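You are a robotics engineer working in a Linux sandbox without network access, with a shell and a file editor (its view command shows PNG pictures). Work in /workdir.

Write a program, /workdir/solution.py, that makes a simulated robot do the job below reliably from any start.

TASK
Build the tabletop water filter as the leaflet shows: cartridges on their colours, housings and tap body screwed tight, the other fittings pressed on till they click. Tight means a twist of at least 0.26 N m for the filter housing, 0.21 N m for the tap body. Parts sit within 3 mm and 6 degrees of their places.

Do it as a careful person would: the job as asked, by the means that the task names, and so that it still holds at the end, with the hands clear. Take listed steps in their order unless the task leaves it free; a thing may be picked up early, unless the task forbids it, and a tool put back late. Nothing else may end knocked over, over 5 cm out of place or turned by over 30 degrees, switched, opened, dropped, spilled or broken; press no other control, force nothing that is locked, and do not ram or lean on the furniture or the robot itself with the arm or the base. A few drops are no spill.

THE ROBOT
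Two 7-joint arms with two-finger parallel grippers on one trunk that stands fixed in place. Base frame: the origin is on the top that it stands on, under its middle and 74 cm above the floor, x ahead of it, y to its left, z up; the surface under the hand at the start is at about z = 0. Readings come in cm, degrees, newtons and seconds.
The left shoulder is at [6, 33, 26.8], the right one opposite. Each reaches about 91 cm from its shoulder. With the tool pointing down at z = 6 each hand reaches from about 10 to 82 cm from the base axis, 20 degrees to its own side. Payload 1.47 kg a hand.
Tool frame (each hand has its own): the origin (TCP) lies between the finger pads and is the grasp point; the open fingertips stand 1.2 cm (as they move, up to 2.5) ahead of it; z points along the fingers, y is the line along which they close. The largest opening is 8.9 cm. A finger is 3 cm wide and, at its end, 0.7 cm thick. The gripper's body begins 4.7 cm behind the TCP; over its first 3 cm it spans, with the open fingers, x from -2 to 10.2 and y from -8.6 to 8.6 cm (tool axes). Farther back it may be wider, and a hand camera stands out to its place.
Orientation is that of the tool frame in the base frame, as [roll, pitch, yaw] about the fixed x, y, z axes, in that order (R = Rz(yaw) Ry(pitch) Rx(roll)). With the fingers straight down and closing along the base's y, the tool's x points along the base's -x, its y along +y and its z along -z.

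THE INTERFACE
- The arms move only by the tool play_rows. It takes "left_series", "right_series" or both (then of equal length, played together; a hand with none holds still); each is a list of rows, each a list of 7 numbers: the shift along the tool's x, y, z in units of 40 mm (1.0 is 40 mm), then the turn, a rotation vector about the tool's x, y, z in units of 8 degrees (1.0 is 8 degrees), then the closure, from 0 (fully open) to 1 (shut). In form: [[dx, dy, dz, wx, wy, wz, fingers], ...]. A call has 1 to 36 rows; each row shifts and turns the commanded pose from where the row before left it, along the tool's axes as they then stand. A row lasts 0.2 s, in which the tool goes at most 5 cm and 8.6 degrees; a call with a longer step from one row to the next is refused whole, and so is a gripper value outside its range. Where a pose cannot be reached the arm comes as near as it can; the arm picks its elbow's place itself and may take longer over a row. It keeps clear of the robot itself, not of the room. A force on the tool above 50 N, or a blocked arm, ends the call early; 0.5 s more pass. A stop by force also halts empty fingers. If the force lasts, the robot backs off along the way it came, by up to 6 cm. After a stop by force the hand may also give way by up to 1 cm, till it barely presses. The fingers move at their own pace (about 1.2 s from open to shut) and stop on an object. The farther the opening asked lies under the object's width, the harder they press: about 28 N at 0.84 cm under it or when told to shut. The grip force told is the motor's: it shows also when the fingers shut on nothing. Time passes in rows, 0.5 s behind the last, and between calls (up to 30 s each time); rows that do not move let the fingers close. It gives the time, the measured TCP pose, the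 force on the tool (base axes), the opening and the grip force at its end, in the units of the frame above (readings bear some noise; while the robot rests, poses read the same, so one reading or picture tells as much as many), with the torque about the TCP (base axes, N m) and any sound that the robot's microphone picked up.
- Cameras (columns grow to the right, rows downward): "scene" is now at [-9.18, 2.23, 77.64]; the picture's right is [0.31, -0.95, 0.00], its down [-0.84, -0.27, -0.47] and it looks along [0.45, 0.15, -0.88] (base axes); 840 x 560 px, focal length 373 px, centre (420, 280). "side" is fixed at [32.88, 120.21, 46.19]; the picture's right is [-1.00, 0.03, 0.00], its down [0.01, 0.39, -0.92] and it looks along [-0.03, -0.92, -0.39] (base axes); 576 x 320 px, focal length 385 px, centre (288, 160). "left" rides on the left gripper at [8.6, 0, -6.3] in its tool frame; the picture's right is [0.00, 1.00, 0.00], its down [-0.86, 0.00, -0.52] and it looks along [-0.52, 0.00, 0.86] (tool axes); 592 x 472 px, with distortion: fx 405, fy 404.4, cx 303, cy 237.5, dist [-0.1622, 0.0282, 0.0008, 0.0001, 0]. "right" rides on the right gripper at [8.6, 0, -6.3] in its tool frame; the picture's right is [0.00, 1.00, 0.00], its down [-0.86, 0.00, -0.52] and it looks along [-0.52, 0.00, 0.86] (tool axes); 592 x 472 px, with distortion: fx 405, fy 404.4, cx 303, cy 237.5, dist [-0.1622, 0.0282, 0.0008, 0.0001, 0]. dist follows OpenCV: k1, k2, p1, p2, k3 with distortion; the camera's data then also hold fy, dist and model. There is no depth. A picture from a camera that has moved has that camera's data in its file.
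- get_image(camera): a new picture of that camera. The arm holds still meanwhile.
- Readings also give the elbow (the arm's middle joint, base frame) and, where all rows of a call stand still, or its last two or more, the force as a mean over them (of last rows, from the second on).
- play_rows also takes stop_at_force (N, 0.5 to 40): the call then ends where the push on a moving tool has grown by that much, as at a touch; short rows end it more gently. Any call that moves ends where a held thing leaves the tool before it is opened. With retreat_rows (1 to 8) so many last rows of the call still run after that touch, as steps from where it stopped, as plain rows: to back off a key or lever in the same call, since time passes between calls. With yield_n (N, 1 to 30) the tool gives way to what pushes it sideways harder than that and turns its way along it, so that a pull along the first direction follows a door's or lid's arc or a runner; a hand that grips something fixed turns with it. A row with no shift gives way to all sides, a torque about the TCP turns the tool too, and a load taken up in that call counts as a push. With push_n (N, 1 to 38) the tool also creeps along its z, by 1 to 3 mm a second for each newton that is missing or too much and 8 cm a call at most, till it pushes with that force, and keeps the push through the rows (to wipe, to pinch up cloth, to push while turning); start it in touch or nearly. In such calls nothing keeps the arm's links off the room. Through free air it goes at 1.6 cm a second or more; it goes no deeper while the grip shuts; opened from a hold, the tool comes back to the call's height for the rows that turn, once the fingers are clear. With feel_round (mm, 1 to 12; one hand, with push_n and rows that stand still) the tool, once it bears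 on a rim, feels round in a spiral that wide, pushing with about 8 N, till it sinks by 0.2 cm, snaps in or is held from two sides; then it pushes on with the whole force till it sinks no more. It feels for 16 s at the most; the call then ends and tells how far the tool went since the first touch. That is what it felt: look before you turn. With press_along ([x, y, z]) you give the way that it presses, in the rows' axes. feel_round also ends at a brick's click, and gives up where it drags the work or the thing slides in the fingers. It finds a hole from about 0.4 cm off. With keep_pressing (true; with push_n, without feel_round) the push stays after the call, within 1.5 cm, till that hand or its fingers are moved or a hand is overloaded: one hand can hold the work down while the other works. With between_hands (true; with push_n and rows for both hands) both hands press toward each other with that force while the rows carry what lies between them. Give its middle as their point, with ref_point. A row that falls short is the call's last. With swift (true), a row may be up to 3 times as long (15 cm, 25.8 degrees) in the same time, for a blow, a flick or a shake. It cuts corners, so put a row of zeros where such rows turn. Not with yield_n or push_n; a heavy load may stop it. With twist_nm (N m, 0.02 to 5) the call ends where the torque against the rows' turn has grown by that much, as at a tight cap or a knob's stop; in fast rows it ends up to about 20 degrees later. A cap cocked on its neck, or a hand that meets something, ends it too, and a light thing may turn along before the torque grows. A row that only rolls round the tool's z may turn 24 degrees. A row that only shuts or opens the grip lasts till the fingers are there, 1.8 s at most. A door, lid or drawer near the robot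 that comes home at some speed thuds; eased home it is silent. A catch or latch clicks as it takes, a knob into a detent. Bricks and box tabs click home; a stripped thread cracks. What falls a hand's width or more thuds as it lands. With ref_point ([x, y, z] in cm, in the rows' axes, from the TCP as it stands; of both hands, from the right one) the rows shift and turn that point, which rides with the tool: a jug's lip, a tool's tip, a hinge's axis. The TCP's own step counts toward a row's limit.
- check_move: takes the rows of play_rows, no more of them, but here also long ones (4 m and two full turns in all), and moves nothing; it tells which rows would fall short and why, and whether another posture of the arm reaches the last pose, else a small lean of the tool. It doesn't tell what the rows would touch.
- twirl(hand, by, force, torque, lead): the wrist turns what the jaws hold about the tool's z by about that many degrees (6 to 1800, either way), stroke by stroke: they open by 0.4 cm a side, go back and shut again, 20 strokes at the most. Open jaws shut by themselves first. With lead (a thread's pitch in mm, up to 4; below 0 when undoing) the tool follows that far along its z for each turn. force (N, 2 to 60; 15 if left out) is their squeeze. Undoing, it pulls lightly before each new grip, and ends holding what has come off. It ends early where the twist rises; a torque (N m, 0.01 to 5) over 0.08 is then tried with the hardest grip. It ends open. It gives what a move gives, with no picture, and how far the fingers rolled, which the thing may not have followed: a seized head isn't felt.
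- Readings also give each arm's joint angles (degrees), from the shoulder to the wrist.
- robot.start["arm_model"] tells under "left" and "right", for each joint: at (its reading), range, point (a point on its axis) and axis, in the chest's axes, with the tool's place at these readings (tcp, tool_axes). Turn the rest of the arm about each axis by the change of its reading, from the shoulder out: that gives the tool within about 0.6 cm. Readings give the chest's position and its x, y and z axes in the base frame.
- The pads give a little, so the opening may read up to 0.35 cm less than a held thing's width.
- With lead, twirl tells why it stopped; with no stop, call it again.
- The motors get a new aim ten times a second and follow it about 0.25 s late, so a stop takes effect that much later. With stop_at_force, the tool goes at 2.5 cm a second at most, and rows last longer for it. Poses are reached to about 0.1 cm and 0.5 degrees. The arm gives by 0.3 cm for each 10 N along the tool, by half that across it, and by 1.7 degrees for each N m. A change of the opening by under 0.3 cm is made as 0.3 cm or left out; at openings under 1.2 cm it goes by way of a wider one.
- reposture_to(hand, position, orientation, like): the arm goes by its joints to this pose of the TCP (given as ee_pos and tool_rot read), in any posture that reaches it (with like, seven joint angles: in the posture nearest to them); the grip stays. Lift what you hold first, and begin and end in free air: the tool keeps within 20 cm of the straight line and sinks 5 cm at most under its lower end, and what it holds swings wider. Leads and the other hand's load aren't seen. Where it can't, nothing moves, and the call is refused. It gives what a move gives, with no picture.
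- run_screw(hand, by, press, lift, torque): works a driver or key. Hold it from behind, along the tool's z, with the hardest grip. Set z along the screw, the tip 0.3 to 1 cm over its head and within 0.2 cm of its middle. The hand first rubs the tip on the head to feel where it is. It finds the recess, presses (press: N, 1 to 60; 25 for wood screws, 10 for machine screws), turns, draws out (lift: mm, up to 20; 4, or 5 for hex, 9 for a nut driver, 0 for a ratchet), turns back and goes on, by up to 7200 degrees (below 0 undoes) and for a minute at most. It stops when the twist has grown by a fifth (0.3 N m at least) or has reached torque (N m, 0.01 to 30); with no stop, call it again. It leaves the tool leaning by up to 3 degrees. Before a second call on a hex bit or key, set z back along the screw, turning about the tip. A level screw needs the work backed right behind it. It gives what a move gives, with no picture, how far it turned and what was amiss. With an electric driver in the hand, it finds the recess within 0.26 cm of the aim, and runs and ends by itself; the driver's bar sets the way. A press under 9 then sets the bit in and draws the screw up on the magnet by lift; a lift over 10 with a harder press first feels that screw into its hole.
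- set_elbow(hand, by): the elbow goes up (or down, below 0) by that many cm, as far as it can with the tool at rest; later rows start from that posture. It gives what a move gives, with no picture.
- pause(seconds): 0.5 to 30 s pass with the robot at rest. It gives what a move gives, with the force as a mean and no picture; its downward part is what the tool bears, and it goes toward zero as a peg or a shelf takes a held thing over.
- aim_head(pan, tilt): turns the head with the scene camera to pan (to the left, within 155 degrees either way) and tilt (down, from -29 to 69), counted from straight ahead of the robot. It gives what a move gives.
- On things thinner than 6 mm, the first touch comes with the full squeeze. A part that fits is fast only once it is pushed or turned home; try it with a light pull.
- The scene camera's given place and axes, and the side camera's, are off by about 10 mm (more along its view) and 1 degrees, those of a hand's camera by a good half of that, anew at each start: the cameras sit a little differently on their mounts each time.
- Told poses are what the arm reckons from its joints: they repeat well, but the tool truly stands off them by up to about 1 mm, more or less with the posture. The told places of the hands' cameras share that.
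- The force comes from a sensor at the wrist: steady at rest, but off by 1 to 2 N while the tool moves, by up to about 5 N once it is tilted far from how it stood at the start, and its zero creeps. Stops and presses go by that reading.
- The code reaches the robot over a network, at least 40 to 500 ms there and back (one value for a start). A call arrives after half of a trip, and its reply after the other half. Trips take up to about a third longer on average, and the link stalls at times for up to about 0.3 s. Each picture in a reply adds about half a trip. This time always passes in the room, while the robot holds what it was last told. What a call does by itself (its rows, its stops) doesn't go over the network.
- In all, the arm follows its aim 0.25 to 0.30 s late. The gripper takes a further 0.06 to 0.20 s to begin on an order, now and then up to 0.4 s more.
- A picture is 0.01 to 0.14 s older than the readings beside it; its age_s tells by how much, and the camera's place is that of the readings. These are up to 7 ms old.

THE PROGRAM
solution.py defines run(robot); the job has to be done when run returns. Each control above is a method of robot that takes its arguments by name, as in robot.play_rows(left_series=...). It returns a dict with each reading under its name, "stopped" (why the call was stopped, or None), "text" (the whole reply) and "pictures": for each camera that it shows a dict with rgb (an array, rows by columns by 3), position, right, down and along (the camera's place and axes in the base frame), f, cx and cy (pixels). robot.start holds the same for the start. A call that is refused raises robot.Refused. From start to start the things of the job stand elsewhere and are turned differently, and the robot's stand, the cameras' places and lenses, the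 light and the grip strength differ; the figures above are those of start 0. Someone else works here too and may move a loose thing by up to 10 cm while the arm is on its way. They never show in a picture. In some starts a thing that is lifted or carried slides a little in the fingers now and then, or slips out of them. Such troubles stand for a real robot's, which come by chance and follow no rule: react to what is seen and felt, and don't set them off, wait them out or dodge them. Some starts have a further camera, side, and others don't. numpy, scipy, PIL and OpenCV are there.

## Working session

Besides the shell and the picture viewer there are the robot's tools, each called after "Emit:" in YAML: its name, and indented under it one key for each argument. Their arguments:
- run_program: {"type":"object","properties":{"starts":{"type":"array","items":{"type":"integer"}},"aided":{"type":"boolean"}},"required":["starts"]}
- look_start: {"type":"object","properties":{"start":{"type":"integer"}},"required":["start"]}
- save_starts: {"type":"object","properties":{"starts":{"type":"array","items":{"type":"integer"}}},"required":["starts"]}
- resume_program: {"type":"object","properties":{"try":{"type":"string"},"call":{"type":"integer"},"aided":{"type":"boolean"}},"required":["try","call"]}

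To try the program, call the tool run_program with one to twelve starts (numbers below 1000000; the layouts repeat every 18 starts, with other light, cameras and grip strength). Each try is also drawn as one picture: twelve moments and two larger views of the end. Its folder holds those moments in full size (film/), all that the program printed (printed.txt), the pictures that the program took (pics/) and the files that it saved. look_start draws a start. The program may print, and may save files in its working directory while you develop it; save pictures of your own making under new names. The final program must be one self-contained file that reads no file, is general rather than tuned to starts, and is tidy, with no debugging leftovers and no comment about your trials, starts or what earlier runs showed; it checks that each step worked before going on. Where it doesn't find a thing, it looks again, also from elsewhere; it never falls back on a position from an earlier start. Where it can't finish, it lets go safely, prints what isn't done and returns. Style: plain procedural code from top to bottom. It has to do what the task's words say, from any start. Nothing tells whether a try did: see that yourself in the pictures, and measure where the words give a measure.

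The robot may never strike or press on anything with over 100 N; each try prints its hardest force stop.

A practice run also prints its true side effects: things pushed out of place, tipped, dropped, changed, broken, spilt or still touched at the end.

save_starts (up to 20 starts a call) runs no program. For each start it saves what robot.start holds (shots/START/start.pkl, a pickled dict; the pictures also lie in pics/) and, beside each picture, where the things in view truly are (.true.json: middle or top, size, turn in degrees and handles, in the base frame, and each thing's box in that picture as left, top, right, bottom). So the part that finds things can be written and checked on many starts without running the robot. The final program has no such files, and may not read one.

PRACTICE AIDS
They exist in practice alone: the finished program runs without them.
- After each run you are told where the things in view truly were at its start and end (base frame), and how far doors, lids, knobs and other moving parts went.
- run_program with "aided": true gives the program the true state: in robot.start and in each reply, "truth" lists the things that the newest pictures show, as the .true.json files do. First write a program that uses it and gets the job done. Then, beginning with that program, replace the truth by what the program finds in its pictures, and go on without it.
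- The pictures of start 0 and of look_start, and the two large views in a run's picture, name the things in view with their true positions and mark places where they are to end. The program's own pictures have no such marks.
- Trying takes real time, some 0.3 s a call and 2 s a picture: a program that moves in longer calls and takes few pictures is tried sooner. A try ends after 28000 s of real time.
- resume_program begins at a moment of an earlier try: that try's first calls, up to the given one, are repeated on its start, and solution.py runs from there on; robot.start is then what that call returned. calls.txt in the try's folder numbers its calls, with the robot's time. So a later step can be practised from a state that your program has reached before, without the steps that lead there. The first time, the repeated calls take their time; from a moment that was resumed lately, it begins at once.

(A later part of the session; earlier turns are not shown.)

```bash
cd /workdir; cat src/60_find.py src/65_room.py
```

```text
# ---------------------------------------------------------------- finding things

def lying(radius, middle_height, roll=0):
    """A rest on the side, with the thing's top toward +x."""
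    return shift(0, 0, radius) @ turn((0, 1, 0), 90) @ placed(0, 0, -middle_height, roll)


STANDING = np.eye(4)
LOOKS = {  # a telling colour, where on the thing it is, the size of that patch, and the ways the thing may rest
    "base": ("green", (*SOCKETS["green"], TOP), 1.2, [STANDING]),
    "housing": ("blue", (0, 0, 9), 1.5, [STANDING, lying(2.8, 5.1)]),
    "green cartridge": ("green", (0, 0, 8.6), 1.0, [STANDING, lying(1.9, 4.6)]),
    "yellow cartridge": ("yellow", (0, 0, 8.6), 1.0, [STANDING, lying(1.9, 4.6)]),
    "mineral cartridge": ("pink", (0, 0, 7.4), 0.8, [STANDING, lying(1.6, 4.2)]),
    "ring": ("red", (0, 0, 0.2), 2.1, [STANDING]),
    "red elbow": ("red", (0, 0, 2), 0.7, [STANDING, lying(0.9, 1.7, 6), lying(0.9, 1.7, 174)]),
    "orange elbow": ("orange", (0, 0, 2), 0.7, [STANDING, lying(0.9, 1.7, 6), lying(0.9, 1.7, 174)]),
    "flow knob": ("blue", (0, 0, 1.8), 0.8, [STANDING]),
    "gauge": ("white", (0, 0, 3.4), 1.0, [STANDING]),
    "drip grid": ("black", (0, 0, 1.2), 1.5, [STANDING]),
    "black cartridge": ("black", (0, 0, 7), 1.2, [STANDING, lying(1.9, 4.6)]),
    "tap washer": ("black", (0, 0, 0.5), 1.0, [STANDING]),
    "tap body": ("yellow", (0, 0, 5.7), 0.4, [STANDING, lying(1.4, 2.5)]),
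    "drip well": ("grey", (0, 0, 1.0), 2.0, [STANDING]),
    "spout": ("white", (3.35, 0, 10.2), 1.5, [STANDING]),
}
FLAT = {"base", "ring tray", "peg tray"}  # other things stand on these
ROUND = {"housing", "green cartridge", "yellow cartridge", "black cartridge", "mineral cartridge", "ring",
         "flow knob", "gauge", "tap washer", "tap body"}


def upright(pose):
    return pose[2, 2] > 0.9


def share_map(view, colour):
    """The chance of a colour all over the picture, at half its size."""
    if "shares" not in view:
        small = cv2.resize(view["image"], (WIDTH // 2, HEIGHT // 2), interpolation=cv2.INTER_AREA)
        small = np.minimum(small / S[view["hand"]]["white"], 255).astype(int) // 4
        codes, where = np.unique(small @ (4096, 64, 1), return_inverse=True)
        table = colour_shares(np.stack([codes // 4096, codes // 64 % 64, codes % 64], axis=1) * 4 + 2)
        view["shares"] = (table * 255).astype(np.uint8), where.reshape(small.shape[:2]).astype(np.uint16)
    table, where = view["shares"]
    return table[where, list(COLOURS).index(colour)] / np.float32(255)


def hiders(view, kind, pose, things):
    """Those of the things that are nearer to the camera than this one."""
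    eye = camera(view)[:3, 3]
    distance = np.linalg.norm(middle(SHAPES[kind], pose) - eye)
    return [(SHAPES[thing["kind"]], thing["pose"]) for thing in things if thing["kind"] not in FLAT
            and (kind in FLAT or np.linalg.norm(middle(SHAPES[thing["kind"]], thing["pose"]) - eye) < distance)]


def edge_maps(view, low, high):
    """For a window of the picture: the strength of its edges in eight directions."""
    window = view["image"][low[1]:high[1], low[0]:high[0]].astype(np.float32)
    dx, dy = (cv2.Sobel(window, -1, *order, scale=0.25) for order in ((1, 0), (0, 1)))
    xx, xy, yy = ((a * b).sum(axis=2) for a, b in ((dx, dx), (dx, dy), (dy, dy)))
    sharp = (xx + yy) / ((window.mean(axis=2) + 30) * 0.16) ** 2
    strength = sharp / (1 + sharp)
    return np.array([cv2.dilate(strength * ((c * c * xx + 2 * c * s * xy + s * s * yy) / (xx + yy + 1e-3)) ** 6, None)
                     for c, s, _ in map(heading, np.arange(8) * 22.5)], np.float32)


def slide(view, mask, form, poses, reach):
    """Slides each pose's outline over the picture by up to reach pixels; returns the best score and pose of each."""
    outlines = []
    for pose in poses:
        points, normals, colours = outline(view, form, before(view, pose), 110)
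        outlines.append((project(view, before(view, pose), points), normals, colours))
    every = np.vstack([spots for spots, _, _ in outlines])
    if len(every) < 20:
        return []
    low, high = (every.min(axis=0) - reach - 6).astype(int), (every.max(axis=0) + reach + 7).astype(int)
    inner_low, inner_high = np.maximum(low, 0), np.minimum(high, (WIDTH, HEIGHT))
    window = np.s_[inner_low[1]:inner_high[1], inner_low[0]:inner_high[0]]
    border = [(inner_low[k] - low[k], high[k] - inner_high[k]) for k in (1, 0)]
    strengths = np.pad(edge_maps(view, inner_low, inner_high) * mask[window], [(0, 0)] + border)
    shown = np.pad(mask[window], border).ravel()
    names = [colour for colour in set(form["colours"]) if colour in COLOURS]
    shares = np.array([np.pad(cv2.resize(share_map(view, colour), (WIDTH, HEIGHT))[window], border) for colour in names]
                      + [np.full(strengths.shape[1:], 0.4, np.float32)]).ravel()
    stride, size, wide = max(2, int(reach / 14)), shown.size, strengths.shape[2]
    moves = np.stack(np.meshgrid(*[np.arange(-int(reach), int(reach) + 1, stride)] * 2), axis=-1).reshape(-1, 2)
    results = []
    for pose, (spots, normals, colours) in zip(poses, outlines):
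        on, inside = ((np.round(spots - low - k * normals).astype(int) @ (1, wide))[:, None] + moves @ (1, wide) for k in (0, 2))
        direction = np.round(np.arctan2(normals[:, 1], normals[:, 0]) * 8 / np.pi).astype(int) % 8
        layer = np.array([names.index(colour) if colour in names else len(names) for colour in colours], int)
        suits = np.minimum(0.15 + 1.5 * shares[inside + size * layer[:, None]], 1)
        scores = (strengths.ravel()[on + size * direction[:, None]] * suits).sum(axis=0) / (
            0.7 * shown[on].sum(axis=0) + 0.3 * len(spots) + 5)
        centre = middle(form, pose)
        pixel = project(view, before(view, pose), form["middle"]) + moves[scores.argmax()]
        results.append((scores.max(), shift(*(on_level(view, pixel[None], centre[2])[0] - centre)) @ pose))
    return results


def settle(kind, pose, views, others, reaches=(6, 3, 2), rise=0.5, lean=0.3):
    """Fits a resting thing to all views that show it; returns its pose, the fit's quality and its spread."""
    form = SHAPES[kind]
    sights = [(view, open_part(view, hiders(view, kind, pose, others))) for view in views if in_sight(view, form, pose)]
    return refine(sights, form, pose, shift(*middle(form, pose)), [1, 1, rise, lean, lean, 10], reaches)


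def best_variant(kind, pose, views, others, reaches=(6, 3, 2), rise=0.5, lean=0.3):
    """Fits a thing, also in those poses that are easily mistaken for this one; returns the best quality and pose."""
    variants, centre = [pose], shift(*middle(SHAPES[kind], pose))
    if kind == "drip grid" or kind in ROUND and not upright(pose):
        variants.append(centre @ turn(UP, 180) @ inverse(centre) @ pose)
    if kind == "drip grid":
        variants += [variant @ shift(slot, 0, 0) for variant in variants for slot in (-0.67, 0.67)]
    fits = [settle(kind, variant, views, others, reaches, rise, lean) for variant in variants]
    pose, quality, _ = max(fits, key=lambda fit: fit[1])
    return quality, pose


def patches(kind, view, mask):
    """Where the picture shows patches of a thing's telling colour: (strength, pixel) pairs."""
    colour, _, size, _ = LOOKS[kind]
    blur = size * view["focal"] / 2 / (camera(view)[2, 3] * 1.1)
    share = cv2.GaussianBlur(share_map(view, colour) * mask[::2, ::2], (0, 0), blur)
    span = 2 * int(blur) + 3
    rows, columns = np.nonzero((share >= cv2.dilate(share, np.ones((span, span), np.uint8))) & (share > 0.025))
    return [(share[row, column], np.array([column, row]) * 2.0) for row, column in zip(rows, columns)]


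def search(kind, views, others, count=1):
    """Looks for things of a kind that are not among the others; returns (quality, pose) of the best ones."""
    form, (_, key, size, rests) = SHAPES[kind], LOOKS[kind]
    known = [(SHAPES[thing["kind"]], thing["pose"]) for thing in others if thing["kind"] not in TRAYS]
    leads = []
    for view in views:
        for strength, pixel in patches(kind, view, open_part(view, known)):
            if any(on_ground(S["table"], on_level(view, pixel[None], height)[0]) for height in (1, key[2])):
                leads.append((strength / (1 + np.linalg.norm(pixel - (WIDTH / 2, HEIGHT / 2)) / 600), view, pixel))
    found = []
    for _, view, pixel in sorted(leads, key=lambda lead: -lead[0])[:14 * count]:
        sure = [{"kind": kind, "pose": pose} for quality, pose in found if quality > 0.55]
        if len(sure) >= count:
            break
        if not pick(open_part(view, [(form, thing["pose"]) for thing in sure], False), pixel):
            continue
        ground = {"ring": 1.0, "tap washer": 1.0, "base": 0.0}.get(kind, 0.25)
        results = []
        for rest in rests:
            step = 360 if kind in ROUND and upright(rest) else 6 if kind == "base" else 12
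            poses = [placed(0, 0, ground, yaw) @ rest for yaw in range(0, 360, step)]
            spot = on_level(view, pixel[None], carry(poses[0], np.array(key))[2])[0]
            poses = [shift(*(spot - carry(pose, np.array(key)))) @ pose for pose in poses]
            reach = (1.2 + 1.2 * size) * view["focal"] / np.linalg.norm(spot - camera(view)[:3, 3])
            mask = open_part(view, hiders(view, kind, poses[0], others + sure))
            results += sorted(slide(view, mask, form, poses, reach), key=lambda result: -result[0])[:2]
        for score, pose in sorted(results, key=lambda result: -result[0])[:3]:
            if score > 0.22:
                pose = settle(kind, pose, [view], others + sure, (5, 3), 0.01)[0]
                quality, pose = best_variant(kind, pose, views, others + sure)
                if on_ground(S["table"], middle(form, pose)):
                    found.append((quality, pose))
        found = best_apart(form, found)
    return found[:count]


def best_apart(form, found):
    """The finds from best to worst, without those that overlap a better one."""
    kept = []
    for quality, pose in sorted(found, key=lambda find: -find[0]):
        if all(np.linalg.norm(middle(form, pose) - middle(form, other)) > 4.5 for _, other in kept):
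            kept.append((quality, pose))
    return kept

# ---------------------------------------------------------------- the room

GROUND = np.stack([*np.meshgrid(*(MAP_CORNER[k] + CELL * (np.arange(0, MAP_SHAPE[k], 2) + 1) for k in (0, 1)), indexing="ij"),
                   np.zeros((MAP_SHAPE[0] // 2, MAP_SHAPE[1] // 2))], axis=-1)  # the table's plane, every half cm
TRAYS = ("ring tray", "peg tray")
FEET = ((0, 0), (6, 33), (6, -33))


def ground_share(views, colour):
    """For each spot of GROUND: the chance that one of the views shows this colour there."""
    share = np.zeros(GROUND.shape[:2], np.float32)
    for view in views:
        seen = before(view, np.eye(4))
        pixels = project(view, seen, GROUND)
        shown = pick(open_part(view), pixels) & (carry(seen, GROUND)[..., 2] > 5)
        share = np.maximum(share, shown * pick(share_map(view, colour), pixels / 2))
    return share


def best_match(values, inside, around, allowed):
    """The spot of GROUND, and its score, where values are high within one pattern and low within the other."""
    score = cv2.filter2D(values, -1, (inside / inside.sum() - around / around.sum()).astype(np.float32))
    score[~allowed] = -1
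    return score.max(), GROUND[np.unravel_index(score.argmax(), score.shape)]


def learn_room(views, base):
    """Finds the table, the leaflet and the trays."""
    wood, grey = ground_share(views, "wood"), ground_share(views, "tray")
    x, y = GROUND[..., 0], GROUND[..., 1]
    _, labels, stats, _ = cv2.connectedComponentsWithStats(
        cv2.morphologyEx((wood > 0.7).astype(np.uint8), cv2.MORPH_OPEN, np.ones((5, 5), np.uint8)))
    top = labels == 1 + stats[1:, cv2.CC_STAT_AREA].argmax()
    rows, columns = np.flatnonzero(top.sum(axis=1) > 100), np.flatnonzero(top.sum(axis=0) > 40)
    near, far, right, left = x[rows[0], 0], x[rows[-1], 0], y[0, columns[0]], y[0, columns[-1]]
    table = (x > near) & (x < far) & (y > right) & (y < left)

    u, v = np.meshgrid(np.arange(-25, 25.1, 0.5), np.arange(-25, 25.1, 0.5), indexing="ij")
    foot = (u > 0) & (u < 16) & (np.abs(v) < 21)
    _, (front, centre, _) = best_match(1 - wood, foot, (u > -2) & (u < 16) & (np.abs(v) < 23) & ~foot, table & (x > 40))
    leaflet = (x > front - 0.3) & (np.abs(y - centre) < 21.4)
    heights = np.where(leaflet, np.clip(0.6 + 1.45 * (x - front), 0, 29), 0)
    heights[(y > left + 10) | (y < right - 10)] = 15
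    heights[x > max(far, front + 19) + 2] = 200
    feet = np.min([np.hypot(x - a, y - b) for a, b in FEET], axis=0) < 6.5
    heights[feet] = 1.5
    S["furniture"] = cv2.resize(heights.astype(np.float32), MAP_SHAPE[::-1], interpolation=cv2.INTER_NEAREST)
    S["table"], S["bare"] = table & ~leaflet & ~feet, top & table

    for kind, side in zip(TRAYS, (1, -1)):
        finds = []
        for yaw in range(-20, 21, 4):
            (cos, sin, _), allowed = heading(yaw), table & (side * (y - base[1, 3]) > 15)
            size = np.maximum(np.abs(cos * u + sin * v), np.abs(cos * v - sin * u))
            score, spot = best_match(grey - wood, size < 12.6, (size > 12.7) & (size < 14.5), allowed)
            finds.append((score, placed(*spot, yaw - 90)))
        pose = settle(kind, max(finds, key=lambda find: find[0])[1], views, [], (12, 8, 4, 2), 0.01, 0.01)[0]
        S["things"].append({"kind": kind, "pose": pose})


def on_ground(mask, point):
    row, column = cells(point)
    return mask[row // 2, column // 2]


def stamp(heights, form, pose):
    """Raises the height map to hold a thing."""
    points = carry(pose, form["points"])
    spots = ((points[:, 1::-1] - MAP_CORNER[::-1]) / CELL - 0.5)
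    low = np.clip(spots.min(axis=0).astype(int) - 1, 0, None)
    window = heights[low[1]:int(spots[:, 1].max()) + 3, low[0]:int(spots[:, 0].max()) + 3]
    layers = []
    for first, last in form["spans"]:
        z = points[first:last, 2]
        levels = np.linspace(z.min(), z.max(), 2 if upright(pose) else 9)
        layers += [(top, spots[first:last][z >= bottom] - low) for bottom, top in zip(levels, levels[1:])]
    patch = np.zeros(window.shape, np.float32)
    for top, corners in sorted(layers, key=lambda layer: layer[0]):
        cv2.fillConvexPoly(patch, cv2.convexHull(np.round(corners * 16).astype(np.int32)), float(top), shift=4)
    np.maximum(window, patch, out=window)


def height_map(things):
    heights = S["furniture"].copy()
    for thing in things:
        stamp(heights, SHAPES[thing["kind"]], thing["pose"])
    return heights


def map_room(things):
    """The height map of the room with these things in it, as it is and with wider and wider margins."""
    heights = height_map(things)
    wide = widened(heights, 2)
    return {"exact": heights, "tight": widened(heights, 0.25), "near": widened(heights, 0.5),
            "roomy": widened(heights, 1.0), "wide": wide, "widest": widened(wide, 3)}


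def others_than(thing):
    return [other for other in S["things"] if other is not thing]


def lowest(kind, pose):
    return carry(pose, SHAPES[kind]["points"])[:, 2].min()


def at_rest(kind, pose):
    """A fitted pose made level, and set down on what is under it, where it is nearly so."""
    centre = middle(SHAPES[kind], pose)
    if pose[2, 2] > np.cos(np.radians(4)):
        level = turn(UP, bearing(pose[:3, 0]))
    elif abs(pose[2, 2]) < 0.07 and kind in ROUND:
        level = turn(UP, bearing(pose[:3, 2])) @ lying(0, 0)
    else:
        level = pose
    pose, grounds = shift(*(centre - middle(SHAPES[kind], level))) @ level, [0.0]
    for thing in S["things"]:
        x, y, _ = np.abs(carry(inverse(thing["pose"]), centre))
        if thing["kind"] in TRAYS and max(x, y) < 12.6:
            grounds = [0.5, 1.2] if kind in ("ring", "tap washer") else [0.5]
        if thing["kind"] == "base" and x < 16.5 and y < 7.5:
            grounds = [TOP - 0.05]
    sink = min((lowest(kind, pose) - ground for ground in grounds), key=abs)
    return raised(pose, -sink) if abs(sink) < 0.45 else pose
```

```bash
cd /workdir; cat src/70_plan.py src/75_survey.py src/80_handle.py src/90_job.py
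```

```text
# ---------------------------------------------------------------- planning a move
# A way is a dict: hand, width of the hold, gap a side on the way in, grasp (the tool's pose in the thing's frame),
# goal (the thing's pose where it is let go) and final (whether that is its place in the filter).

ALL_ROUND = range(0, 360, 10)
CARTRIDGE = [((0,), (0, 0), 3.8, (6.4, 7.4), (5.5, 7.0, 4.0))]
ELBOW = [((90, 270), (0, 0), 1.8, (1.0, 1.8), (1.5, 2.0)), ((0, 180), (0, -0.65), 3.1, (1.0,), (1.9, 2.3))]
HOLDS = {  # yaws of the tool, middle and width of the hold, heights of the fingertips from above and from the side
    "ring": [((0, 180), (0, 2.4), 0.8, (0.1,), ())],
    "yellow cartridge": CARTRIDGE, "black cartridge": CARTRIDGE, "green cartridge": CARTRIDGE,
    "housing": [((0,), (0, 0), 5.6, (7.0, 8.0), (6.0, 7.5, 4.5))],
    "drip well": [((0, 180), (0, 0), 5.6, (0.7,), ()), ((90, 270), (0, 0), 6.6, (0.7,), ())],
    "tap washer": [((0,), (0, 0), 3.8, (0.1,), ())],
    "mineral cartridge": [((0,), (0, 0), 3.2, (5.2, 6.2), (4.5, 6.0, 3.0))],
    "drip grid": [(range(0, 360, 15), (2.1, 0), 1.3, (1.5,), ())],
    "tap body": [((0,), (0, 0), 2.8, (2.9, 3.5), (2.5, 3.3))],
    "flow knob": [((0,), (0, 0), 2.8, (0.6, 1.1), (1.0,))],
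    "gauge": [((0,), (0, 0), 4.0, (1.7, 2.2), (2.5,))],
    "orange elbow": ELBOW, "red elbow": ELBOW,
    "spout": [((0, 180), (0.7, 0), 1.2, (6.0,), ())],
}
SCREWED = {"housing": 0.26, "tap body": 0.21}  # the least twist, in N m
DROPPED = {"ring": 1.7, "tap washer": 0.65}  # how far above its place the fingertips have to stay
FROM_ABOVE, FROM_ASIDE = (0, 15, -15, 30, -30), (45, -45, 60, -60, 70, -70, 35, -35)
EMPTY = dict.fromkeys(("tight", "near", "roomy"), np.zeros(MAP_SHAPE, np.float32))


def grasps(kind, tilts):
    """The ways to hold a thing with the tool tilted off its axis."""
    found = []
    for yaws, centre, width, tips, sides in HOLDS[kind]:
        for tilt in tilts:
            sin, cos = abs(np.sin(np.radians(tilt))), abs(np.cos(np.radians(tilt)))
            if abs(tilt) <= 30:
                places = [(rank + abs(tilt) / 4, 0.75 * (tilt != 0), tip + 1.5 * sin) for rank, tip in enumerate(tips)]
            else:
                dips = (0.6, 0.45) if kind.endswith("elbow") else (min(width / 2 - 0.35, 2.0), 0.8)
                places = [(rank + 3 * shallow, dip - 1.5 * cos, height)
                          for rank, height in enumerate(sides) for shallow, dip in enumerate(dips)]
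            for cost, past, height in places:
                pose = pointing_down((np.sign(tilt) * past, 0, height), 0, tilt) @ shift(0, 0, -fingertip(width))
                found += [{"cost": cost, "width": width, "grasp": placed(*centre, 0, yaw) @ pose} for yaw in yaws]
    return found


def spins(kind):
    return ALL_ROUND if kind in ROUND else (0,)


def crowding(pose, width, gap, room, own):
    """A cost for how close the gripper comes to things as it opens by gap a side; None where it would touch one."""
    if lean(pose) > 76 or abs(pose[2, 1]) > 0.55:
        return None
    fingers, rest = (carry(pose, np.vstack(pair)) for pair in zip(gripper_points(width), gripper_points(width + 2 * gap)))
    if headroom(room["tight"], fingers) < 0.07 or min(headroom(room["near"], rest), headroom(own, rest)) < 0.3:
        return None
    return 2.0 * sum((headroom(room["near"], fingers) < 0, headroom(room["roomy"], fingers) < 0,
                      headroom(room["roomy"], rest) < 1))


def own_map(kind, pose):
    heights = np.zeros(MAP_SHAPE, np.float32)
    stamp(heights, SHAPES[kind], pose)
    return widened(heights, 0.5)


def parked_robot(hand):
    """Balls round the mast and the other arm at its park."""
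    return np.vstack([MAST, standing_balls(OTHER[hand], S[OTHER[hand]]["parked"])])


def posture(hand, pose, width, room):
    """Joint angles that put the tool at the pose, clear of the robot and the room; or None."""
    angles, place = S[hand]["parked"].copy(), polar(hand, pose)
    if place[1] > 84:
        return None
    angles[0] += np.sign(S[hand]["axes"][0][2]) * (place[0] - polar(hand, park_pose(hand))[0])
    for part in (0.5, 1):
        angles = solve(hand, angles, from_polar(hand, place * (1, 1, 1, part, part, 0)), 12)
        if angles is None:
            return None
    angles[6] = wrap(angles[6] + turn_vector(inverse(forward(hand, angles)[0]) @ pose)[2] * roll_sense(hand))
    if abs(angles[6]) > ROLL_LIMIT:
        return None
    return follow(hand, angles, [pose], hand_points(width)[::3], parked_robot(hand), room["widest"])


def strain(hand, pose):
    """A cost for the wrist being very far from the shoulder or very near, for leaning, and for a wound-up roll."""
    *_, lean_x, lean_y, yaw = polar(hand, pose)
    reach = np.linalg.norm((pose[:3, 3] - 24 * pose[:3, 2] - S[hand]["points"][1])[:2])
    return (max(reach - 62, 0) / 3 + max(27 - reach, 0) / 1.5 + reach / 40
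            + (yaw / 110) ** 2 + max(lean_y, 0) / 25 + abs(lean_x) / 30)


def ways_to_take(kind, pose, holds, room, banned):
    """The ways in which a hand can take a thing with one of the holds, spun where it is round; the best first."""
    own, ways, tried = own_map(kind, pose), [], list(banned)
    for hold in holds:
        for spin in spins(kind):
            grasp = turn(UP, spin) @ hold["grasp"]
            at = pose @ grasp
            for rank, gap in enumerate((0.8, 0.5, 0.3)):
                cost = crowding(at, hold["width"], gap, room, own)
                if cost is not None:
                    cost += hold["cost"] + 2 * rank + 8 * abs(at[2, 1]) + lean(at) ** 2 / 1200
                    ways += [{**hold, "hand": hand, "gap": gap, "spin": spin, "grasp": grasp, "cost": cost + strain(hand, at)}
                             for hand in ([hold["hand"]] if "hand" in hold else HANDS)]
                    break
    for way in sorted(ways, key=lambda way: way["cost"]):
        at = pose @ way["grasp"]
        if any(hand == way["hand"] and np.linalg.norm(at[:3, 3] - other[:3, 3]) < 1.2
               and np.linalg.norm(turn_vector(inverse(at) @ other)) < 22 for hand, other in tried):
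            continue
        if all(posture(way["hand"], raised(at, up), way["width"] + 2 * way["gap"], room) is not None for up in (0, 5)):
            tried.append((way["hand"], at))
            yield way


def release_pose(kind, goal, way):
    """Where a thing is let go: above the goal if the fingertips need that to stay clear."""
    tips = carry(goal @ way["grasp"], gripper_points(way["width"])[0])[:, 2].min()
    floor = goal[2, 3] + DROPPED.get(kind, 0.12) if way["final"] else 0.12
    return raised(goal, max(floor - tips, 0))


def ways_to_put(kind, goal, way, yaws, room):
    """The way, with each of the goal's yaws in which its hand can leave the thing there; the best first."""
    own, options = own_map(kind, goal), []
    swing = 30 if way["final"] and kind in SCREWED else 0
    for yaw in yaws:
        pose = placed(*goal[:3, 3], yaw) @ shift(*-goal[:3, 3]) @ goal
        release = release_pose(kind, pose, way)
        costs = [crowding(release @ turn(UP, part) @ way["grasp"], way["width"], 0.3, room, own)
                 for part in range(-swing, swing + 1, 10)]
        if None not in costs:
            options.append((np.mean(costs) + strain(way["hand"], release @ way["grasp"]), yaw, pose, release))
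    for cost, _, pose, release in sorted(options, key=lambda option: option[:2]):
        angles = posture(way["hand"], release @ way["grasp"], way["width"], room)
        if angles is not None and abs(angles[6]) + swing < ROLL_LIMIT:
            yield {**way, "goal": pose, "cost": way["cost"] + cost}


def endings(kind, goal, room):
    """The holds, each with its hand, with which a thing can be put in its place."""
    holds = []
    for hold in grasps(kind, (0,) if kind in SCREWED else FROM_ABOVE):
        for hand in HANDS:
            holds += islice(ways_to_put(kind, goal, {**hold, "hand": hand, "final": True}, spins(kind), room), 1)
    return holds


def free_spots(kind, hand, near, room):
    """Bare places on the table that the hand reaches well, and its fellow too if it can be; the best first."""
    bare = (S["bare"] & (room["exact"][::2, ::2] < 0.1)).astype(np.uint8)
    free, spots = cv2.distanceTransform(bare, cv2.DIST_L2, 5)[::4, ::4] / 2, GROUND[::4, ::4]
    cost = np.linalg.norm(spots - near, axis=2) / 15 + np.maximum(9 - free, 0) + np.maximum(np.abs(spots[..., 0] - 32) - 14, 0) / 2
    for who, weight in ((hand, 1), (OTHER[hand], 0.3)):
        distance = np.linalg.norm((spots - S[who]["points"][1])[..., :2], axis=2)
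        cost += weight * (np.maximum(distance - 58, 0) / 3 + np.maximum(28 - distance, 0) / 2)
    cost[free < max(SHAPES[kind]["radius"] + 0.5, 4)] = np.inf
    while np.isfinite(cost.min()):
        best = np.unravel_index(cost.argmin(), cost.shape)
        yield spots[best]
        cost[np.linalg.norm(spots - spots[best], axis=2) < 9] = np.inf


def ways_aside(kind, rest, way, near, room):
    """The way, with goals at free spots where the thing rests in the given pose."""
    for spot in islice(free_spots(kind, way["hand"], near, room), 5):
        yield from islice(ways_to_put(kind, shift(*spot) @ rest, {**way, "final": False}, range(0, 360, 40), room), 4)


def has_route(kind, pose, way, angles, room):
    """Whether the arm finds a way from these joint angles to the thing, and with the thing to the goal."""
    hand, at, others = way["hand"], pose @ way["grasp"], parked_robot(way["hand"])
    there = route(hand, forward(hand, angles)[0], angles, at, hand_points(way["width"] + 2 * way["gap"]), room, others)
    load = hand_points(way["width"], carry(inverse(way["grasp"]), SHAPES[kind]["points"][::3]))
    end = release_pose(kind, way["goal"], way) @ way["grasp"]
    return there is not None and route(hand, at, there[1], end, load, room, others) is not None


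def next_moves(kind, pose, ends, room, banned, depth):
    """The moves after which at most depth more take the thing to its place with one of the endings."""
    if depth == 0:
        for way in islice(ways_to_take(kind, pose, ends if upright(pose) else [], room, banned), 8):
            yield {**way, "goal": way["goal"] @ turn(UP, -way["spin"])}
        return
    here = middle(SHAPES[kind], pose)
    level = shift(-here[0], -here[1], -lowest(kind, pose)) @ pose
    choices = [(STANDING, FROM_ABOVE if upright(pose) else FROM_ASIDE)]
    if depth > 1 and not upright(pose):
        choices.append((level, FROM_ASIDE + (90, -90, 110, -110, 135, -135)))
    for rest, tilts in choices if kind != "spout" else []:
        holds = [{**hold, "cost": hold["cost"] + (rest is STANDING) * lean(hold["grasp"]) ** 2 / 1200} for hold in grasps(kind, tilts)
                 if rest is level or crowding(shift(20, 0, 0.1) @ hold["grasp"], hold["width"], 0.3, EMPTY, EMPTY["near"]) is not None]
        for way in islice(ways_to_take(kind, pose, holds, room, banned), 8):
            moves = ways_aside(kind, rest, way, (here + ends[0]["goal"][:3, 3]) / 2 * (1, 1, 0), room)
            yield from islice((move for move in moves if any(next_moves(kind, move["goal"], ends, room, [], depth - 1))), 2)


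def plan(thing, goal, banned):
    """The next move of a thing: to its place if a hand can do that, or else to a free spot to be gripped anew."""
    kind, room = thing["kind"], map_room(others_than(thing))
    ends = endings(kind, goal, room)
    if not ends:
        raise Trouble("no hand reaches its place")
    for depth in range(3):
        for way in next_moves(kind, thing["pose"], ends, room, banned, depth):
            if has_route(kind, thing["pose"], way, S[way["hand"]]["parked"], room):
                return way
    raise Trouble("no hand finds a way to take it")

# ---------------------------------------------------------------- taking stock

COUNTS = {kind: 3 if kind in ("ring", "housing") else 1 for kind in LOOKS if kind != "base"}
FAIR = 0.36  # the least quality of a fit that counts as having found a thing


def lookout(hand, around, distance=40, height=40, tilt=18):
    return from_polar(hand, [SIDE[hand] * around, distance, height, 0, 0, 0]) @ turn((0, 1, 0), tilt)


def find_missing(views):
    """Looks in the views for the things whose places are not known; returns the kinds that are still missing."""
    for kind, count in COUNTS.items():
        lacking = count - sum(thing["kind"] == kind for thing in S["things"])
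        if lacking:
            finds = search(kind, views, S["things"], lacking)
            S["things"] += [{"kind": kind, "pose": pose} for quality, pose in finds if quality > FAIR]
    return [kind for kind, count in COUNTS.items() if sum(thing["kind"] == kind for thing in S["things"]) < count]


def survey():
    """Looks over the table, calibrates both hand cameras on the base, and finds the things."""
    x = GROUND[..., 0].astype(np.float32)
    S["table"] = (x > -10) & (x < 75)
    S["furniture"] = cv2.resize(np.where(x > 74, 200, np.clip((x - 45) * 1.45, 0, 29)), MAP_SHAPE[::-1])
    S["room"] = map_room([])
    for hand, around in (("right", 110), ("left", -55), ("left", 0), ("left", 55), ("left", 110),
                         ("right", -55), ("right", 0), ("right", 55)):
        travel(hand, lookout(hand, around))
        look(hand)
    finds = search("base", S["views"], [])
    if not finds:
        raise Trouble("the filter's base was not found")
    base = finds[0][1]
    for hand in ("right", "left"):
        for yaw in (-110, 0, 110):
            travel(hand, pointing_down((*base[:2, 3], 21), bearing(base[:3, 3] - S[hand]["points"][1]) + yaw))
            look(hand)
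        base, quality = calibrate(hand, [view for view in S["views"] if view["hand"] == hand], base)
        travel(hand, lookout(hand, 50, 50, 40, 8))
        look(hand)
        park(hand)
    for view in S["views"]:
        view.pop("shares", None)
    S["base"] = {"kind": "base", "pose": base}
    S["things"] = [S["base"]]
    learn_room(S["views"], base)
    pose, quality, _ = settle("spout", S["things"][2]["pose"] @ shift(*PEGS[0], 0.5), S["views"], [], (8, 4, 2), 0.01)
    if quality > 0.3:
        S["things"].append({"kind": "spout", "pose": pose})
    find_missing(S["views"])

# ---------------------------------------------------------------- taking and putting

ENTRY = {"ring": 1.3, "yellow cartridge": 2.35, "black cartridge": 2.35, "green cartridge": 2.35, "housing": 1.0,
         "drip well": 0.5, "tap washer": 1.55, "drip grid": 1.6, "tap body": 1.0}  # how far above its place it meets the base


def set_grip(hand, width):
    S[hand]["grip"] = width
    command("play_rows", **{hand + "_series": rows_through(np.eye(4), [np.eye(4)], width)})


def tidy_pose(kind, pose):
    """A fitted pose made level where it is nearly so."""
    centre = middle(SHAPES[kind], pose)
    if pose[2, 2] > np.cos(np.radians(3)):
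        level = turn(UP, bearing(pose[:3, 0]))
    elif abs(pose[2, 2]) < 0.5 and abs(pose[2, 1]) < 0.4:
        level = pose @ turn(UP, np.degrees(np.arctan(-pose[2, 1] / -pose[2, 0])))
    else:
        return pose
    return shift(*(centre - middle(SHAPES[kind], level))) @ level


def take(thing, way):
    """Looks at a thing twice on the way down to it, and grips it."""
    hand, kind, grasp = way["hand"], thing["kind"], way["grasp"]
    park(OTHER[hand])
    S[hand]["grip"] = way["width"] + 2 * way["gap"]
    top = carry(thing["pose"], SHAPES[kind]["points"])[:, 2].max()
    clear = max(top + 1.5 - carry(thing["pose"] @ grasp, gripper_points(way["width"])[0])[:, 2].min(), 3.5)
    views = []
    for height in (clear + 7, clear):
        travel(hand, raised(thing["pose"] @ grasp, height))
        views.append(look(hand))
        if len(views) == 1:
            quality, pose = best_variant(kind, thing["pose"], views, others_than(thing), (12, 6, 3, 2), 0.1, 0.5)
        else:
            pose, quality, spread = settle(kind, thing["pose"], views, others_than(thing), (8, 4, 2, 2), 0.4, 3)
        change = inverse(thing["pose"]) @ pose
        note("see", kind, quality, change, view=views[-1], pose=pose)
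        if quality < 0.25:
            raise Trouble("the %s is not where it was" % kind)
        thing["pose"] = tidy_pose(kind, pose)
        if np.linalg.norm(change[:3, 3]) > 2.5:
            raise Trouble("the %s lies differently" % kind)
    at = thing["pose"] @ grasp
    stopped = play(hand, line(tool(hand), raised(at, clear - 1)) + line(raised(at, clear - 1), at, 0.5), stop_at_force=7)
    note("down", kind, inverse(at) @ tool(hand), stopped)
    set_grip(hand, squeeze(kind, way["width"]))
    note("grip", kind, opening(hand), S["reading"][hand + "_gripper_force"])
    S[hand]["held"] = inverse(grasp)
    S[hand]["load"] = carry(inverse(grasp), SHAPES[kind]["points"][::3])
    S["room"] = map_room(others_than(thing))


def squeeze(kind, width):
    return 0


def move_base(pose):
    """Sets the base's pose, and with it that of all that is mounted on it."""
    change = pose @ inverse(S["base"]["pose"])
    for thing in S["things"]:
        if thing is S["base"] or thing.get("mounted"):
            thing["pose"] = change @ thing["pose"]
    return change


def sight(thing, way):
    """Finds in one picture how the thing sits in the fingers, and where the base is."""
    hand, kind = way["hand"], thing["kind"]
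    view = look(hand)
    pads = tool(hand) @ shift(0, 0, fingertip(way["width"]) - 1)
    pose, quality, spread = refine([(view, open_part(view))], SHAPES[kind], tool(hand) @ S[hand]["held"], pads,
                                   [0.2, 0.05, 0.1, 0.5, 3, 0.5], (16, 8, 4, 2, 2))
    note("held", kind, quality, inverse(pads) @ pose @ inverse(S[hand]["held"]) @ inverse(tool(hand)) @ pads, spread, view=view, pose=pose)
    S[hand]["held"], thing["pose"] = inverse(tool(hand)) @ pose, pose
    if way["final"]:
        mask = open_part(view, hiders(view, "base", S["base"]["pose"], S["things"]))
        base, quality, spread = refine([(view, mask)], SHAPES["base"], S["base"]["pose"], shift(*way["goal"][:3, 3]),
                                       [0.3, 0.3, 0.1, 0.05, 0.05, 1.0], (10, 5, 3, 2))
        goal = move_base(base) @ way["goal"]
        note("base", "base", quality, inverse(way["goal"]) @ goal, spread, view=view, pose=base)
        way["goal"] = goal


def let_go(thing, way):
    hand = way["hand"]
    thing["pose"] = tool(hand) @ S[hand]["held"]
    set_grip(hand, way["width"] + 0.7)
    S[hand]["load"] = None
    play(hand, line(tool(hand), raised(tool(hand), 7)))

# ---------------------------------------------------------------- the job

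def on_deck(at, height=0.0):
    return shift(*at, TOP - 0.05 + height)


STEPS = ([("ring", on_deck(at)) for at in SOCKETS.values()]
         + [(colour + " cartridge", on_deck(at)) for colour, at in SOCKETS.items()]
         + [("housing", on_deck(at, 0.45)) for at in SOCKETS.values()]
         + [("tap washer", on_deck(STUD)), ("drip well", on_deck(WELL_FRAME)), ("mineral cartridge", on_deck(STUBS["pink"])),
            ("drip grid", on_deck(WELL_FRAME, 0.35)), ("tap body", on_deck(STUD, 0.6)),
            ("flow knob", on_deck(STUBS["blue"])), ("orange elbow", on_deck(STUBS["orange"])),
            ("red elbow", on_deck(STUBS["red"])), ("gauge", on_deck(STUBS["grey"])), ("spout", on_deck(STUD, 5.6))])
```

```bash
cd /workdir; cat build.py dev.py cl.sh t10.py t11.py; cat x/mech1.py; cat fake.py
```

```text
import sys,glob
src=''.join(open(f).read().rstrip('\n')+'\n\n' for f in sorted(glob.glob('/workdir/src/*.py'))).rstrip('\n')+'\n'
open('/workdir/core.py','w').write(src)
if len(sys.argv)>1: src+=open('/workdir/dev.py').read()+'\n'+open(sys.argv[1]).read()
if len(sys.argv)>1 or '--final' in sys.argv or True: open('/workdir/solution.py','w').write(src)

# ---- development recorder
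import pickle as _pk, time as _tm, os as _os, traceback as _tb
_ST=int(_os.getcwd().split('start')[-1].split('_')[0]) if 'start' in _os.getcwd() else -1
class _Rec:
    def __init__(s, robot):
        s._r=robot; s.start=robot.start; s.Refused=robot.Refused; s.n=0; s.f=open('log.pkl','wb'); _pk.dump(('start',{},robot.start,0),s.f); s.t=_tm.process_time(); s.truth=None
    def __getattr__(s, name):
        def f(**kw):
            cpu=_tm.process_time()-s.t
            try: r=getattr(s._r,name)(**kw)
            except s.Refused as e:
                _pk.dump((name,kw,str(e),cpu),s.f); s.f.flush(); s.n+=1; s.t=_tm.process_time(); raise
            _pk.dump((name,kw,r,cpu),s.f); s.f.flush(); s.n+=1; s.t=_tm.process_time()
            if name=='get_image': s.truth=r.get('truth')
            return r
        return f
def _fmt(a):
    if isinstance(a,np.ndarray) and a.shape==(4,4): a=np.r_[a[:3,3],turn_vector(a)]
    if isinstance(a,(np.ndarray,list,tuple)): return '['+' '.join(_fmt(x) for x in a)+']'
    if isinstance(a,(float,np.floating)): return ('%.2f'%a).replace('-0.00','0').replace('0.00','0') if abs(a)<10 else '%.1f'%a
    return str(a)
def note(*a,view=None,pose=None):
    n=getattr(S['robot'],'n',0)
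    open('notes.txt','a').write('%d %.0f '%(n,S['reading']['t'])+' '.join(_fmt(x) for x in a)+'\n')
    if view is not None:
        q=project(view,before(view,pose),outline(view,SHAPES[a[1]],before(view,pose),400)[0]); im=view['image'][...,::-1].copy()
        for p in q: cv2.circle(im,tuple(np.round(p*8).astype(int)),3,(0,255,0),-1,cv2.LINE_AA,3)
        _os.makedirs('o',exist_ok=True); cv2.imwrite('o/%04d_%s.jpg'%(n,a[0]),cv2.rotate(im,cv2.ROTATE_180),[1,88])
def save_state():
    _pk.dump({k:v for k,v in S.items() if k not in('robot','views','room','reading')},open('state%04d.pkl'%S['robot'].n,'wb'))
def said():
    t=S['reading']['text']; return ' / '.join(l for l in t.split('\n') if not l.startswith(('left_','right_','chest','head','t:')))[:400]
def true_rel(name,goal):
    T=[t for t in S['robot'].truth or [] if t['name']==name]
    if not T: return None
    t=min(T,key=lambda t:np.linalg.norm(np.array(t['centre'][:2])-goal[:2,3])); return np.r_[np.array(t['centre'][:2])-goal[:2,3],t['foot_top_z'][0]-TOP,t['tilt'],t['yaw']]
_TN={'housing':'filter housing','ring':'sealing ring','gauge':'pressure gauge'}
cl () 
{ 
    sed -E 's/ \| (left|right) joints allow[^/]*//; s/the force on the tool changed by as much as was asked.*/FORCE/; s/ (left|right) joints allow[^/]*//' $1 | cut -c1-${2:-200}
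}
from dv import *
import sys
def world(st):
    L,V,b=setup6(st); S.update(pickle.load(open('/tmp/w%d.pkl'%st,'rb')))
    for t in S['things']:
        if st==0 and t['kind']=='black cartridge': t['pose']=placed(35.4,73.8,0)
        if t['kind'] not in FLAT: t['pose']=at_rest(t['kind'],t['pose'])
    S['reading']=L[0][2]
    for h in HANDS: S[h]['parked']=park_posture(h)
    return L,V,b
def job(b,line):
    t0=time.process_time()
    for kind,loc in STEPS:
        c=[t for t in S['things'] if t['kind']==kind and not t.get('done')]; t=c[0]; line+=' |'+kind[:3]; t1=time.process_time()
        for k in range(4):
            try: w=plan(t,b@loc,[])
            except Trouble as e: line+=' FAIL(%s)'%str(e)[8:14]; break
            T1,T2=t['pose']@w['grasp'],w['goal']@w['grasp']
            line+=' '+w['hand'][0]+('%.0f/%.0f'%(lean(T1),lean(T2)) if lean(T1)>2 or lean(T2)>2 else '')+('@%.0f'%bearing((inverse(b)@T2)[:3,0]) if w['final'] and kind.split()[-1] in('body','knob') else '')+('!' if w['gap']<.4 else '')
            t['pose']=w['goal']
            if w['final']: break
        else: line+=' LOOP'
        t['done']=True; t['pose']=b@loc
        if time.process_time()-t1>5: line+='[%.0fs]'%(time.process_time()-t1)
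    print(line,'%.0fs'%(time.process_time()-t0),flush=True)
if __name__=='__main__':
  for st in map(int,sys.argv[1:]):
    L,V,b=world(st); job(b,'%d'%st)
def why(hand,pose,width,room):
    angles,place=S[hand]["parked"].copy(),polar(hand,pose)
    angles[0]+=np.sign(S[hand]["axes"][0][2])*(place[0]-polar(hand,park_pose(hand))[0])
    for part in (.5,1):
        angles=solve(hand,angles,from_polar(hand,place*(1,1,1,part,part,0)),12)
        if angles is None: return 'noIK d%.0f'%place[1]
    angles[6]=wrap(angles[6]+turn_vector(inverse(forward(hand,angles)[0])@pose)[2]*roll_sense(hand))
    g,balls=self_gap(hand,angles,hand_points(width)[::3],parked_robot(hand))
    return '%s m%.0f gap%.1f head%.1f'%(angles.round(),joint_margin(hand,angles),g,headroom(room['widest'],balls[12:,:3]-balls[12:,3:]*UP))
from t10 import *
from collections import Counter
def upto(st,kind):
    L,V,b=world(st)
    for k,loc in STEPS:
        t=[t for t in S['things'] if t['kind']==k and not t.get('done')][0]
        if k.startswith(kind): return b,t,b@loc
        t['done']=True; t['pose']=b@loc
for a in sys.argv[1:]:
    st,kind=a.split(':'); b,t,goal=upto(int(st),kind); kind=t['kind']; room=map_room(others_than(t)); p=t['pose']
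    ends=endings(kind,goal,room); print('==',a,'at',middle(SHAPES[kind],p).round(1),'axis',p[:3,2].round(2),'base',b[:2,3].round(0),round(bearing(b[:3,0])))
    print(' ends',[(e['hand'][0],round(lean(e['grasp'])),e['width'],round(e['cost'],1)) for e in sorted(ends,key=lambda e:e['cost'])][:9])
    own=own_map(kind,p)
    for nm,tl in (('above',FROM_ABOVE),('aside',FROM_ASIDE),('level',(90,-90,110,-110,135,-135))):
        G=[(h,p@turn(UP,s)@h['grasp']) for h in grasps(kind,tl) for s in spins(kind)]; G=[g for g in G if lean(g[1])<76 and abs(g[1][2,1])<.55]
        if not G: continue
        ok=[g for g in G if crowding(g[1],g[0]['width'],.3,room,own) is not None]
        W=list(islice(ways_to_take(kind,p,grasps(kind,tl),room,[]),40))
        print(' ',nm,len(G),'free',len(ok),'reach',Counter((w['hand'][0],round(lean(p@w['grasp']))) for w in W).most_common(5))
        if ok and not W: print('    ',[why(h,ok[0][1],ok[0][0]['width'],room) for h in HANDS])
    for depth in range(3):
        n=0
        for w in islice(next_moves(kind,p,ends,room,[],depth),12):
            n+=1; h=w['hand']; at=p@w['grasp']; q=S[h]['parked']
            there=route(h,forward(h,q)[0],q,at,hand_points(w['width']+2*w['gap']),room,parked_robot(h))
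            if n<3: print('  d',depth,h,round(lean(at)),'there',there is not None,'route',has_route(kind,p,w,q,room),w['goal'][:2,3].round(0),[why(h,raised(at,z),w['width']+2*w['gap'],room) for z in(0,6,13)])
        if n: break
def squeeze(kind,width):
    if kind=='ring': return width-S['sq'].pop(0)
    return 0
def st(tag,hand,aim):
    note(tag,'dz',tool(hand)[2,3]-aim[2,3],'xy',tool(hand)[:2,3]-aim[:2,3],'F',force(hand),'M',S['reading'][hand+'_torque'],'open',opening(hand),'|',said())
def still(hand,n,**o): return command('play_rows',**{hand+'_series':rows_through(np.eye(4),[np.eye(4)]*n,S[hand]['grip'])},**o)
def put(thing,way):
    hand,kind=way['hand'],thing['kind']; entry=ENTRY.get(kind,1.3) if way['final'] else 0
    for h in ([11.5] if kind=='housing' and way['final'] else [])+[entry+2.8]:
        travel(hand,raised(way['goal'],h)@inverse(S[hand]['held'])); sight(thing,way)
    aim=way['goal']@inverse(S[hand]['held'])
    play(hand,line(tool(hand),raised(aim,entry+2))+line(raised(aim,entry+2),raised(aim,entry+.4),1)); st('near',hand,aim)
    save_state()
    lift=way['final'] and kind in('ring','tap washer')
    play(hand,line(tool(hand),raised(aim,0 if lift else -.5),.15),stop_at_force=4); st('touch',hand,aim)
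    if way['final'] and kind in SCREWED:
        for k in range(3):
            if _ST in(1,9):
                command('twirl',hand=hand,by=1080,force=30,torque=SCREWED[kind]*1.35,lead=3); st('twirl',hand,aim); look(hand); note('true',true_rel(_TN.get(kind,kind),way['goal']),true_rel('filter base',S['base']['pose']))
                if 'tight' in said() or 'twist' in said(): break
            else:
                for j in range(4):
                    command('play_rows',**{hand+'_series':[[0,0,0,0,0,1.0,1]]*11},push_n=8,twist_nm=SCREWED[kind]*1.35); st('stroke',hand,aim); done=S['reading']['stopped']
                    look(hand); note('true',true_rel(_TN.get(kind,kind),way['goal']),true_rel('filter base',S['base']['pose']))
                    if done: break
                    set_grip(hand,way['width']+.8); command('play_rows',**{hand+'_series':[[0,0,0,0,0,-2.75,1-S[hand]['grip']/FULL_OPEN]]*4}); set_grip(hand,0)
                if done: break
    elif way['final'] and not lift and kind not in('drip well','drip grid'):
        for f in (10,20,30):
            still(hand,6,push_n=f); st('push%d'%f,hand,aim)
            if 'click' in said(): break
    let_go(thing,way); view=look(hand)
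    pose,q,sp=settle(kind,thing['pose'] if not lift else S['goal'],[view],others_than(thing),(10,5,3,2),.3,2); note('after',kind,q,inverse(S['goal'] if way['final'] else way['goal'])@pose,'true',true_rel(_TN.get(kind,kind),way['goal']),view=view,pose=pose)
    thing['pose']=tidy_pose(kind,pose); thing['mounted']=way['final']
def geometry():
    S['room']=map_room(S['things']); b=S['base']['pose']
    travel('left',pointing_down((30,18,34),90,0)); travel('right',pointing_down((52-8,18-6,30),0,0)@turn((0,1,0),0)) if 0 else None
    command('aim_head',pan=18,tilt=50)
    for w in (8.89,5.6,2.8):
        set_grip('left',w); S['robot'].get_image(camera='scene'); S['robot'].get_image(camera='side') if 'side' in S['robot'].start['pictures'] else None
    # fingertip length and flank against the deck
    hand='left'; set_grip(hand,2.8); yaw=bearing(b[:3,0])
    p=carry(b,np.array([-7.0,-2.0,TOP])); at=pointing_down(p+UP*fingertip(2.8),yaw+90); travel(hand,raised(at,3)); look(hand)
    play(hand,line(tool(hand),raised(at,.4),1)+line(raised(at,.4),raised(at,-.6),.05),stop_at_force=3); st('tip',hand,at); still(hand,3); st('still',hand,at)
    play(hand,line(tool(hand),raised(tool(hand),-.4),.1)); st('press',hand,at); still(hand,3); st('still',hand,at); still(hand,3); st('still',hand,at)
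    play(hand,line(tool(hand),raised(at,3)))
    for c in (.25,.5,.8,1.2):
        p=carry(b,np.array([2.0,-7.7-1.4-.7-c,TOP])); at=pointing_down(p+UP*fingertip(2.8),yaw+180); travel(hand,raised(at,2))
        play(hand,line(tool(hand),raised(at,-3.5),.16),stop_at_force=2.5); st('flank%.2f'%c,hand,at); look(hand); play(hand,line(tool(hand),raised(at,2)))
    park('left')
    # the right camera looks at the left gripper along its x
    travel('left',pointing_down((32,12,32),90,0))
    goal=pointing_down((32,-14,30),-90,55); travel('right',goal)
    for w in (8.89,5.6,3.5,1.8):
        set_grip('left',w); look('right')
def run(robot):
    t0=_tm.time(); robot=_Rec(robot); S.clear(); S.update(robot=robot,reading=robot.start,views=[],fine={}); learn_arms(robot.start)
    S['sq']={1:[.1,.3,.9],4:[.2,.5,5.6]}.get(_ST,[.3]*3)*3
    survey(); note('things',[t['kind'][:5] for t in S['things']]); save_state()
    if _ST==18: return geometry()
    steps=[STEPS[k] for k in ((0,1,2,3,4,6,7) if _ST in(1,4) else (10,9,11,12,13,14,15,16,17,18))]
    for kind,loc in steps:
        for k in range(3):
            try:
                thing=[t for t in S['things'] if t['kind']==kind and not t.get('mounted')]; thing=min(thing,key=lambda t:not upright(t['pose']))
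                thing['pose']=tidy_pose(kind,thing['pose']); S['goal']=S['base']['pose']@loc
                S['room']=map_room(S['things']); way=plan(thing,S['goal'],[]); note('PLAN',kind,way['hand'],way['final'],lean(thing['pose']@way['grasp']),lean(way['goal']@way['grasp']),way['width'],way['gap'])
                take(thing,way); put(thing,way)
                if way['final']: break
            except Exception as e:
                note('ERROR',repr(e),_tb.format_exc()[-300:] if not isinstance(e,Trouble) else '',said())
                for h in HANDS:
                    if S[h]['load'] is not None: return
    print(S['reading']['t'],round(_tm.time()-t0),round(_tm.process_time()))
# kinematic stand-in for the robot, to try motion plans offline
import numpy as np,copy,pickle
from scipy.spatial.transform import Rotation
class Fake:
    class Refused(Exception): pass
    def __init__(s,M,start):
        s.M=M; s.start=start; s.r={k:v for k,v in start.items() if k!='pictures'}; s.t=0; s.calls=0
    def play_rows(s,**kw):
        M=s.M; s.r=dict(s.r); s.calls+=1
        for h in M.HANDS:
            rows=kw.get(h+'_series')
            if not rows: continue
            assert len(rows)<=36,len(rows)
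            q=np.array(s.r[h+'_joint angles'],float); T=M.shift(*s.r[h+'_ee_pos']); T[:3,:3]=Rotation.from_euler('xyz',s.r[h+'_tool_rot'],degrees=True).as_matrix()
            for r in rows:
                r=np.array(r); assert np.linalg.norm(r[:3])*4<=5.0 and (np.linalg.norm(r[3:6])*8<=8.6 or (abs(r[:5]).max()<1e-6 and abs(r[5])<=3)),r
                T=M.nudged(T,np.r_[r[:3]*4,r[3:6]*8]); q2=M.solve(h,q,T,20); assert q2 is not None; q=q2
            s.r[h+'_ee_pos']=list(T[:3,3]); s.r[h+'_tool_rot']=list(Rotation.from_matrix(T[:3,:3]).as_euler('xyz',degrees=True)); s.r[h+'_joint angles']=list(q)
            s.r[h+'_opening']=(1-rows[-1][6])*8.89; s.t+=.2*len(rows)+.7
        s.r['t']=s.t; return s.r
    def get_image(s,camera): s.t+=.3; return {'pictures':{}}
```

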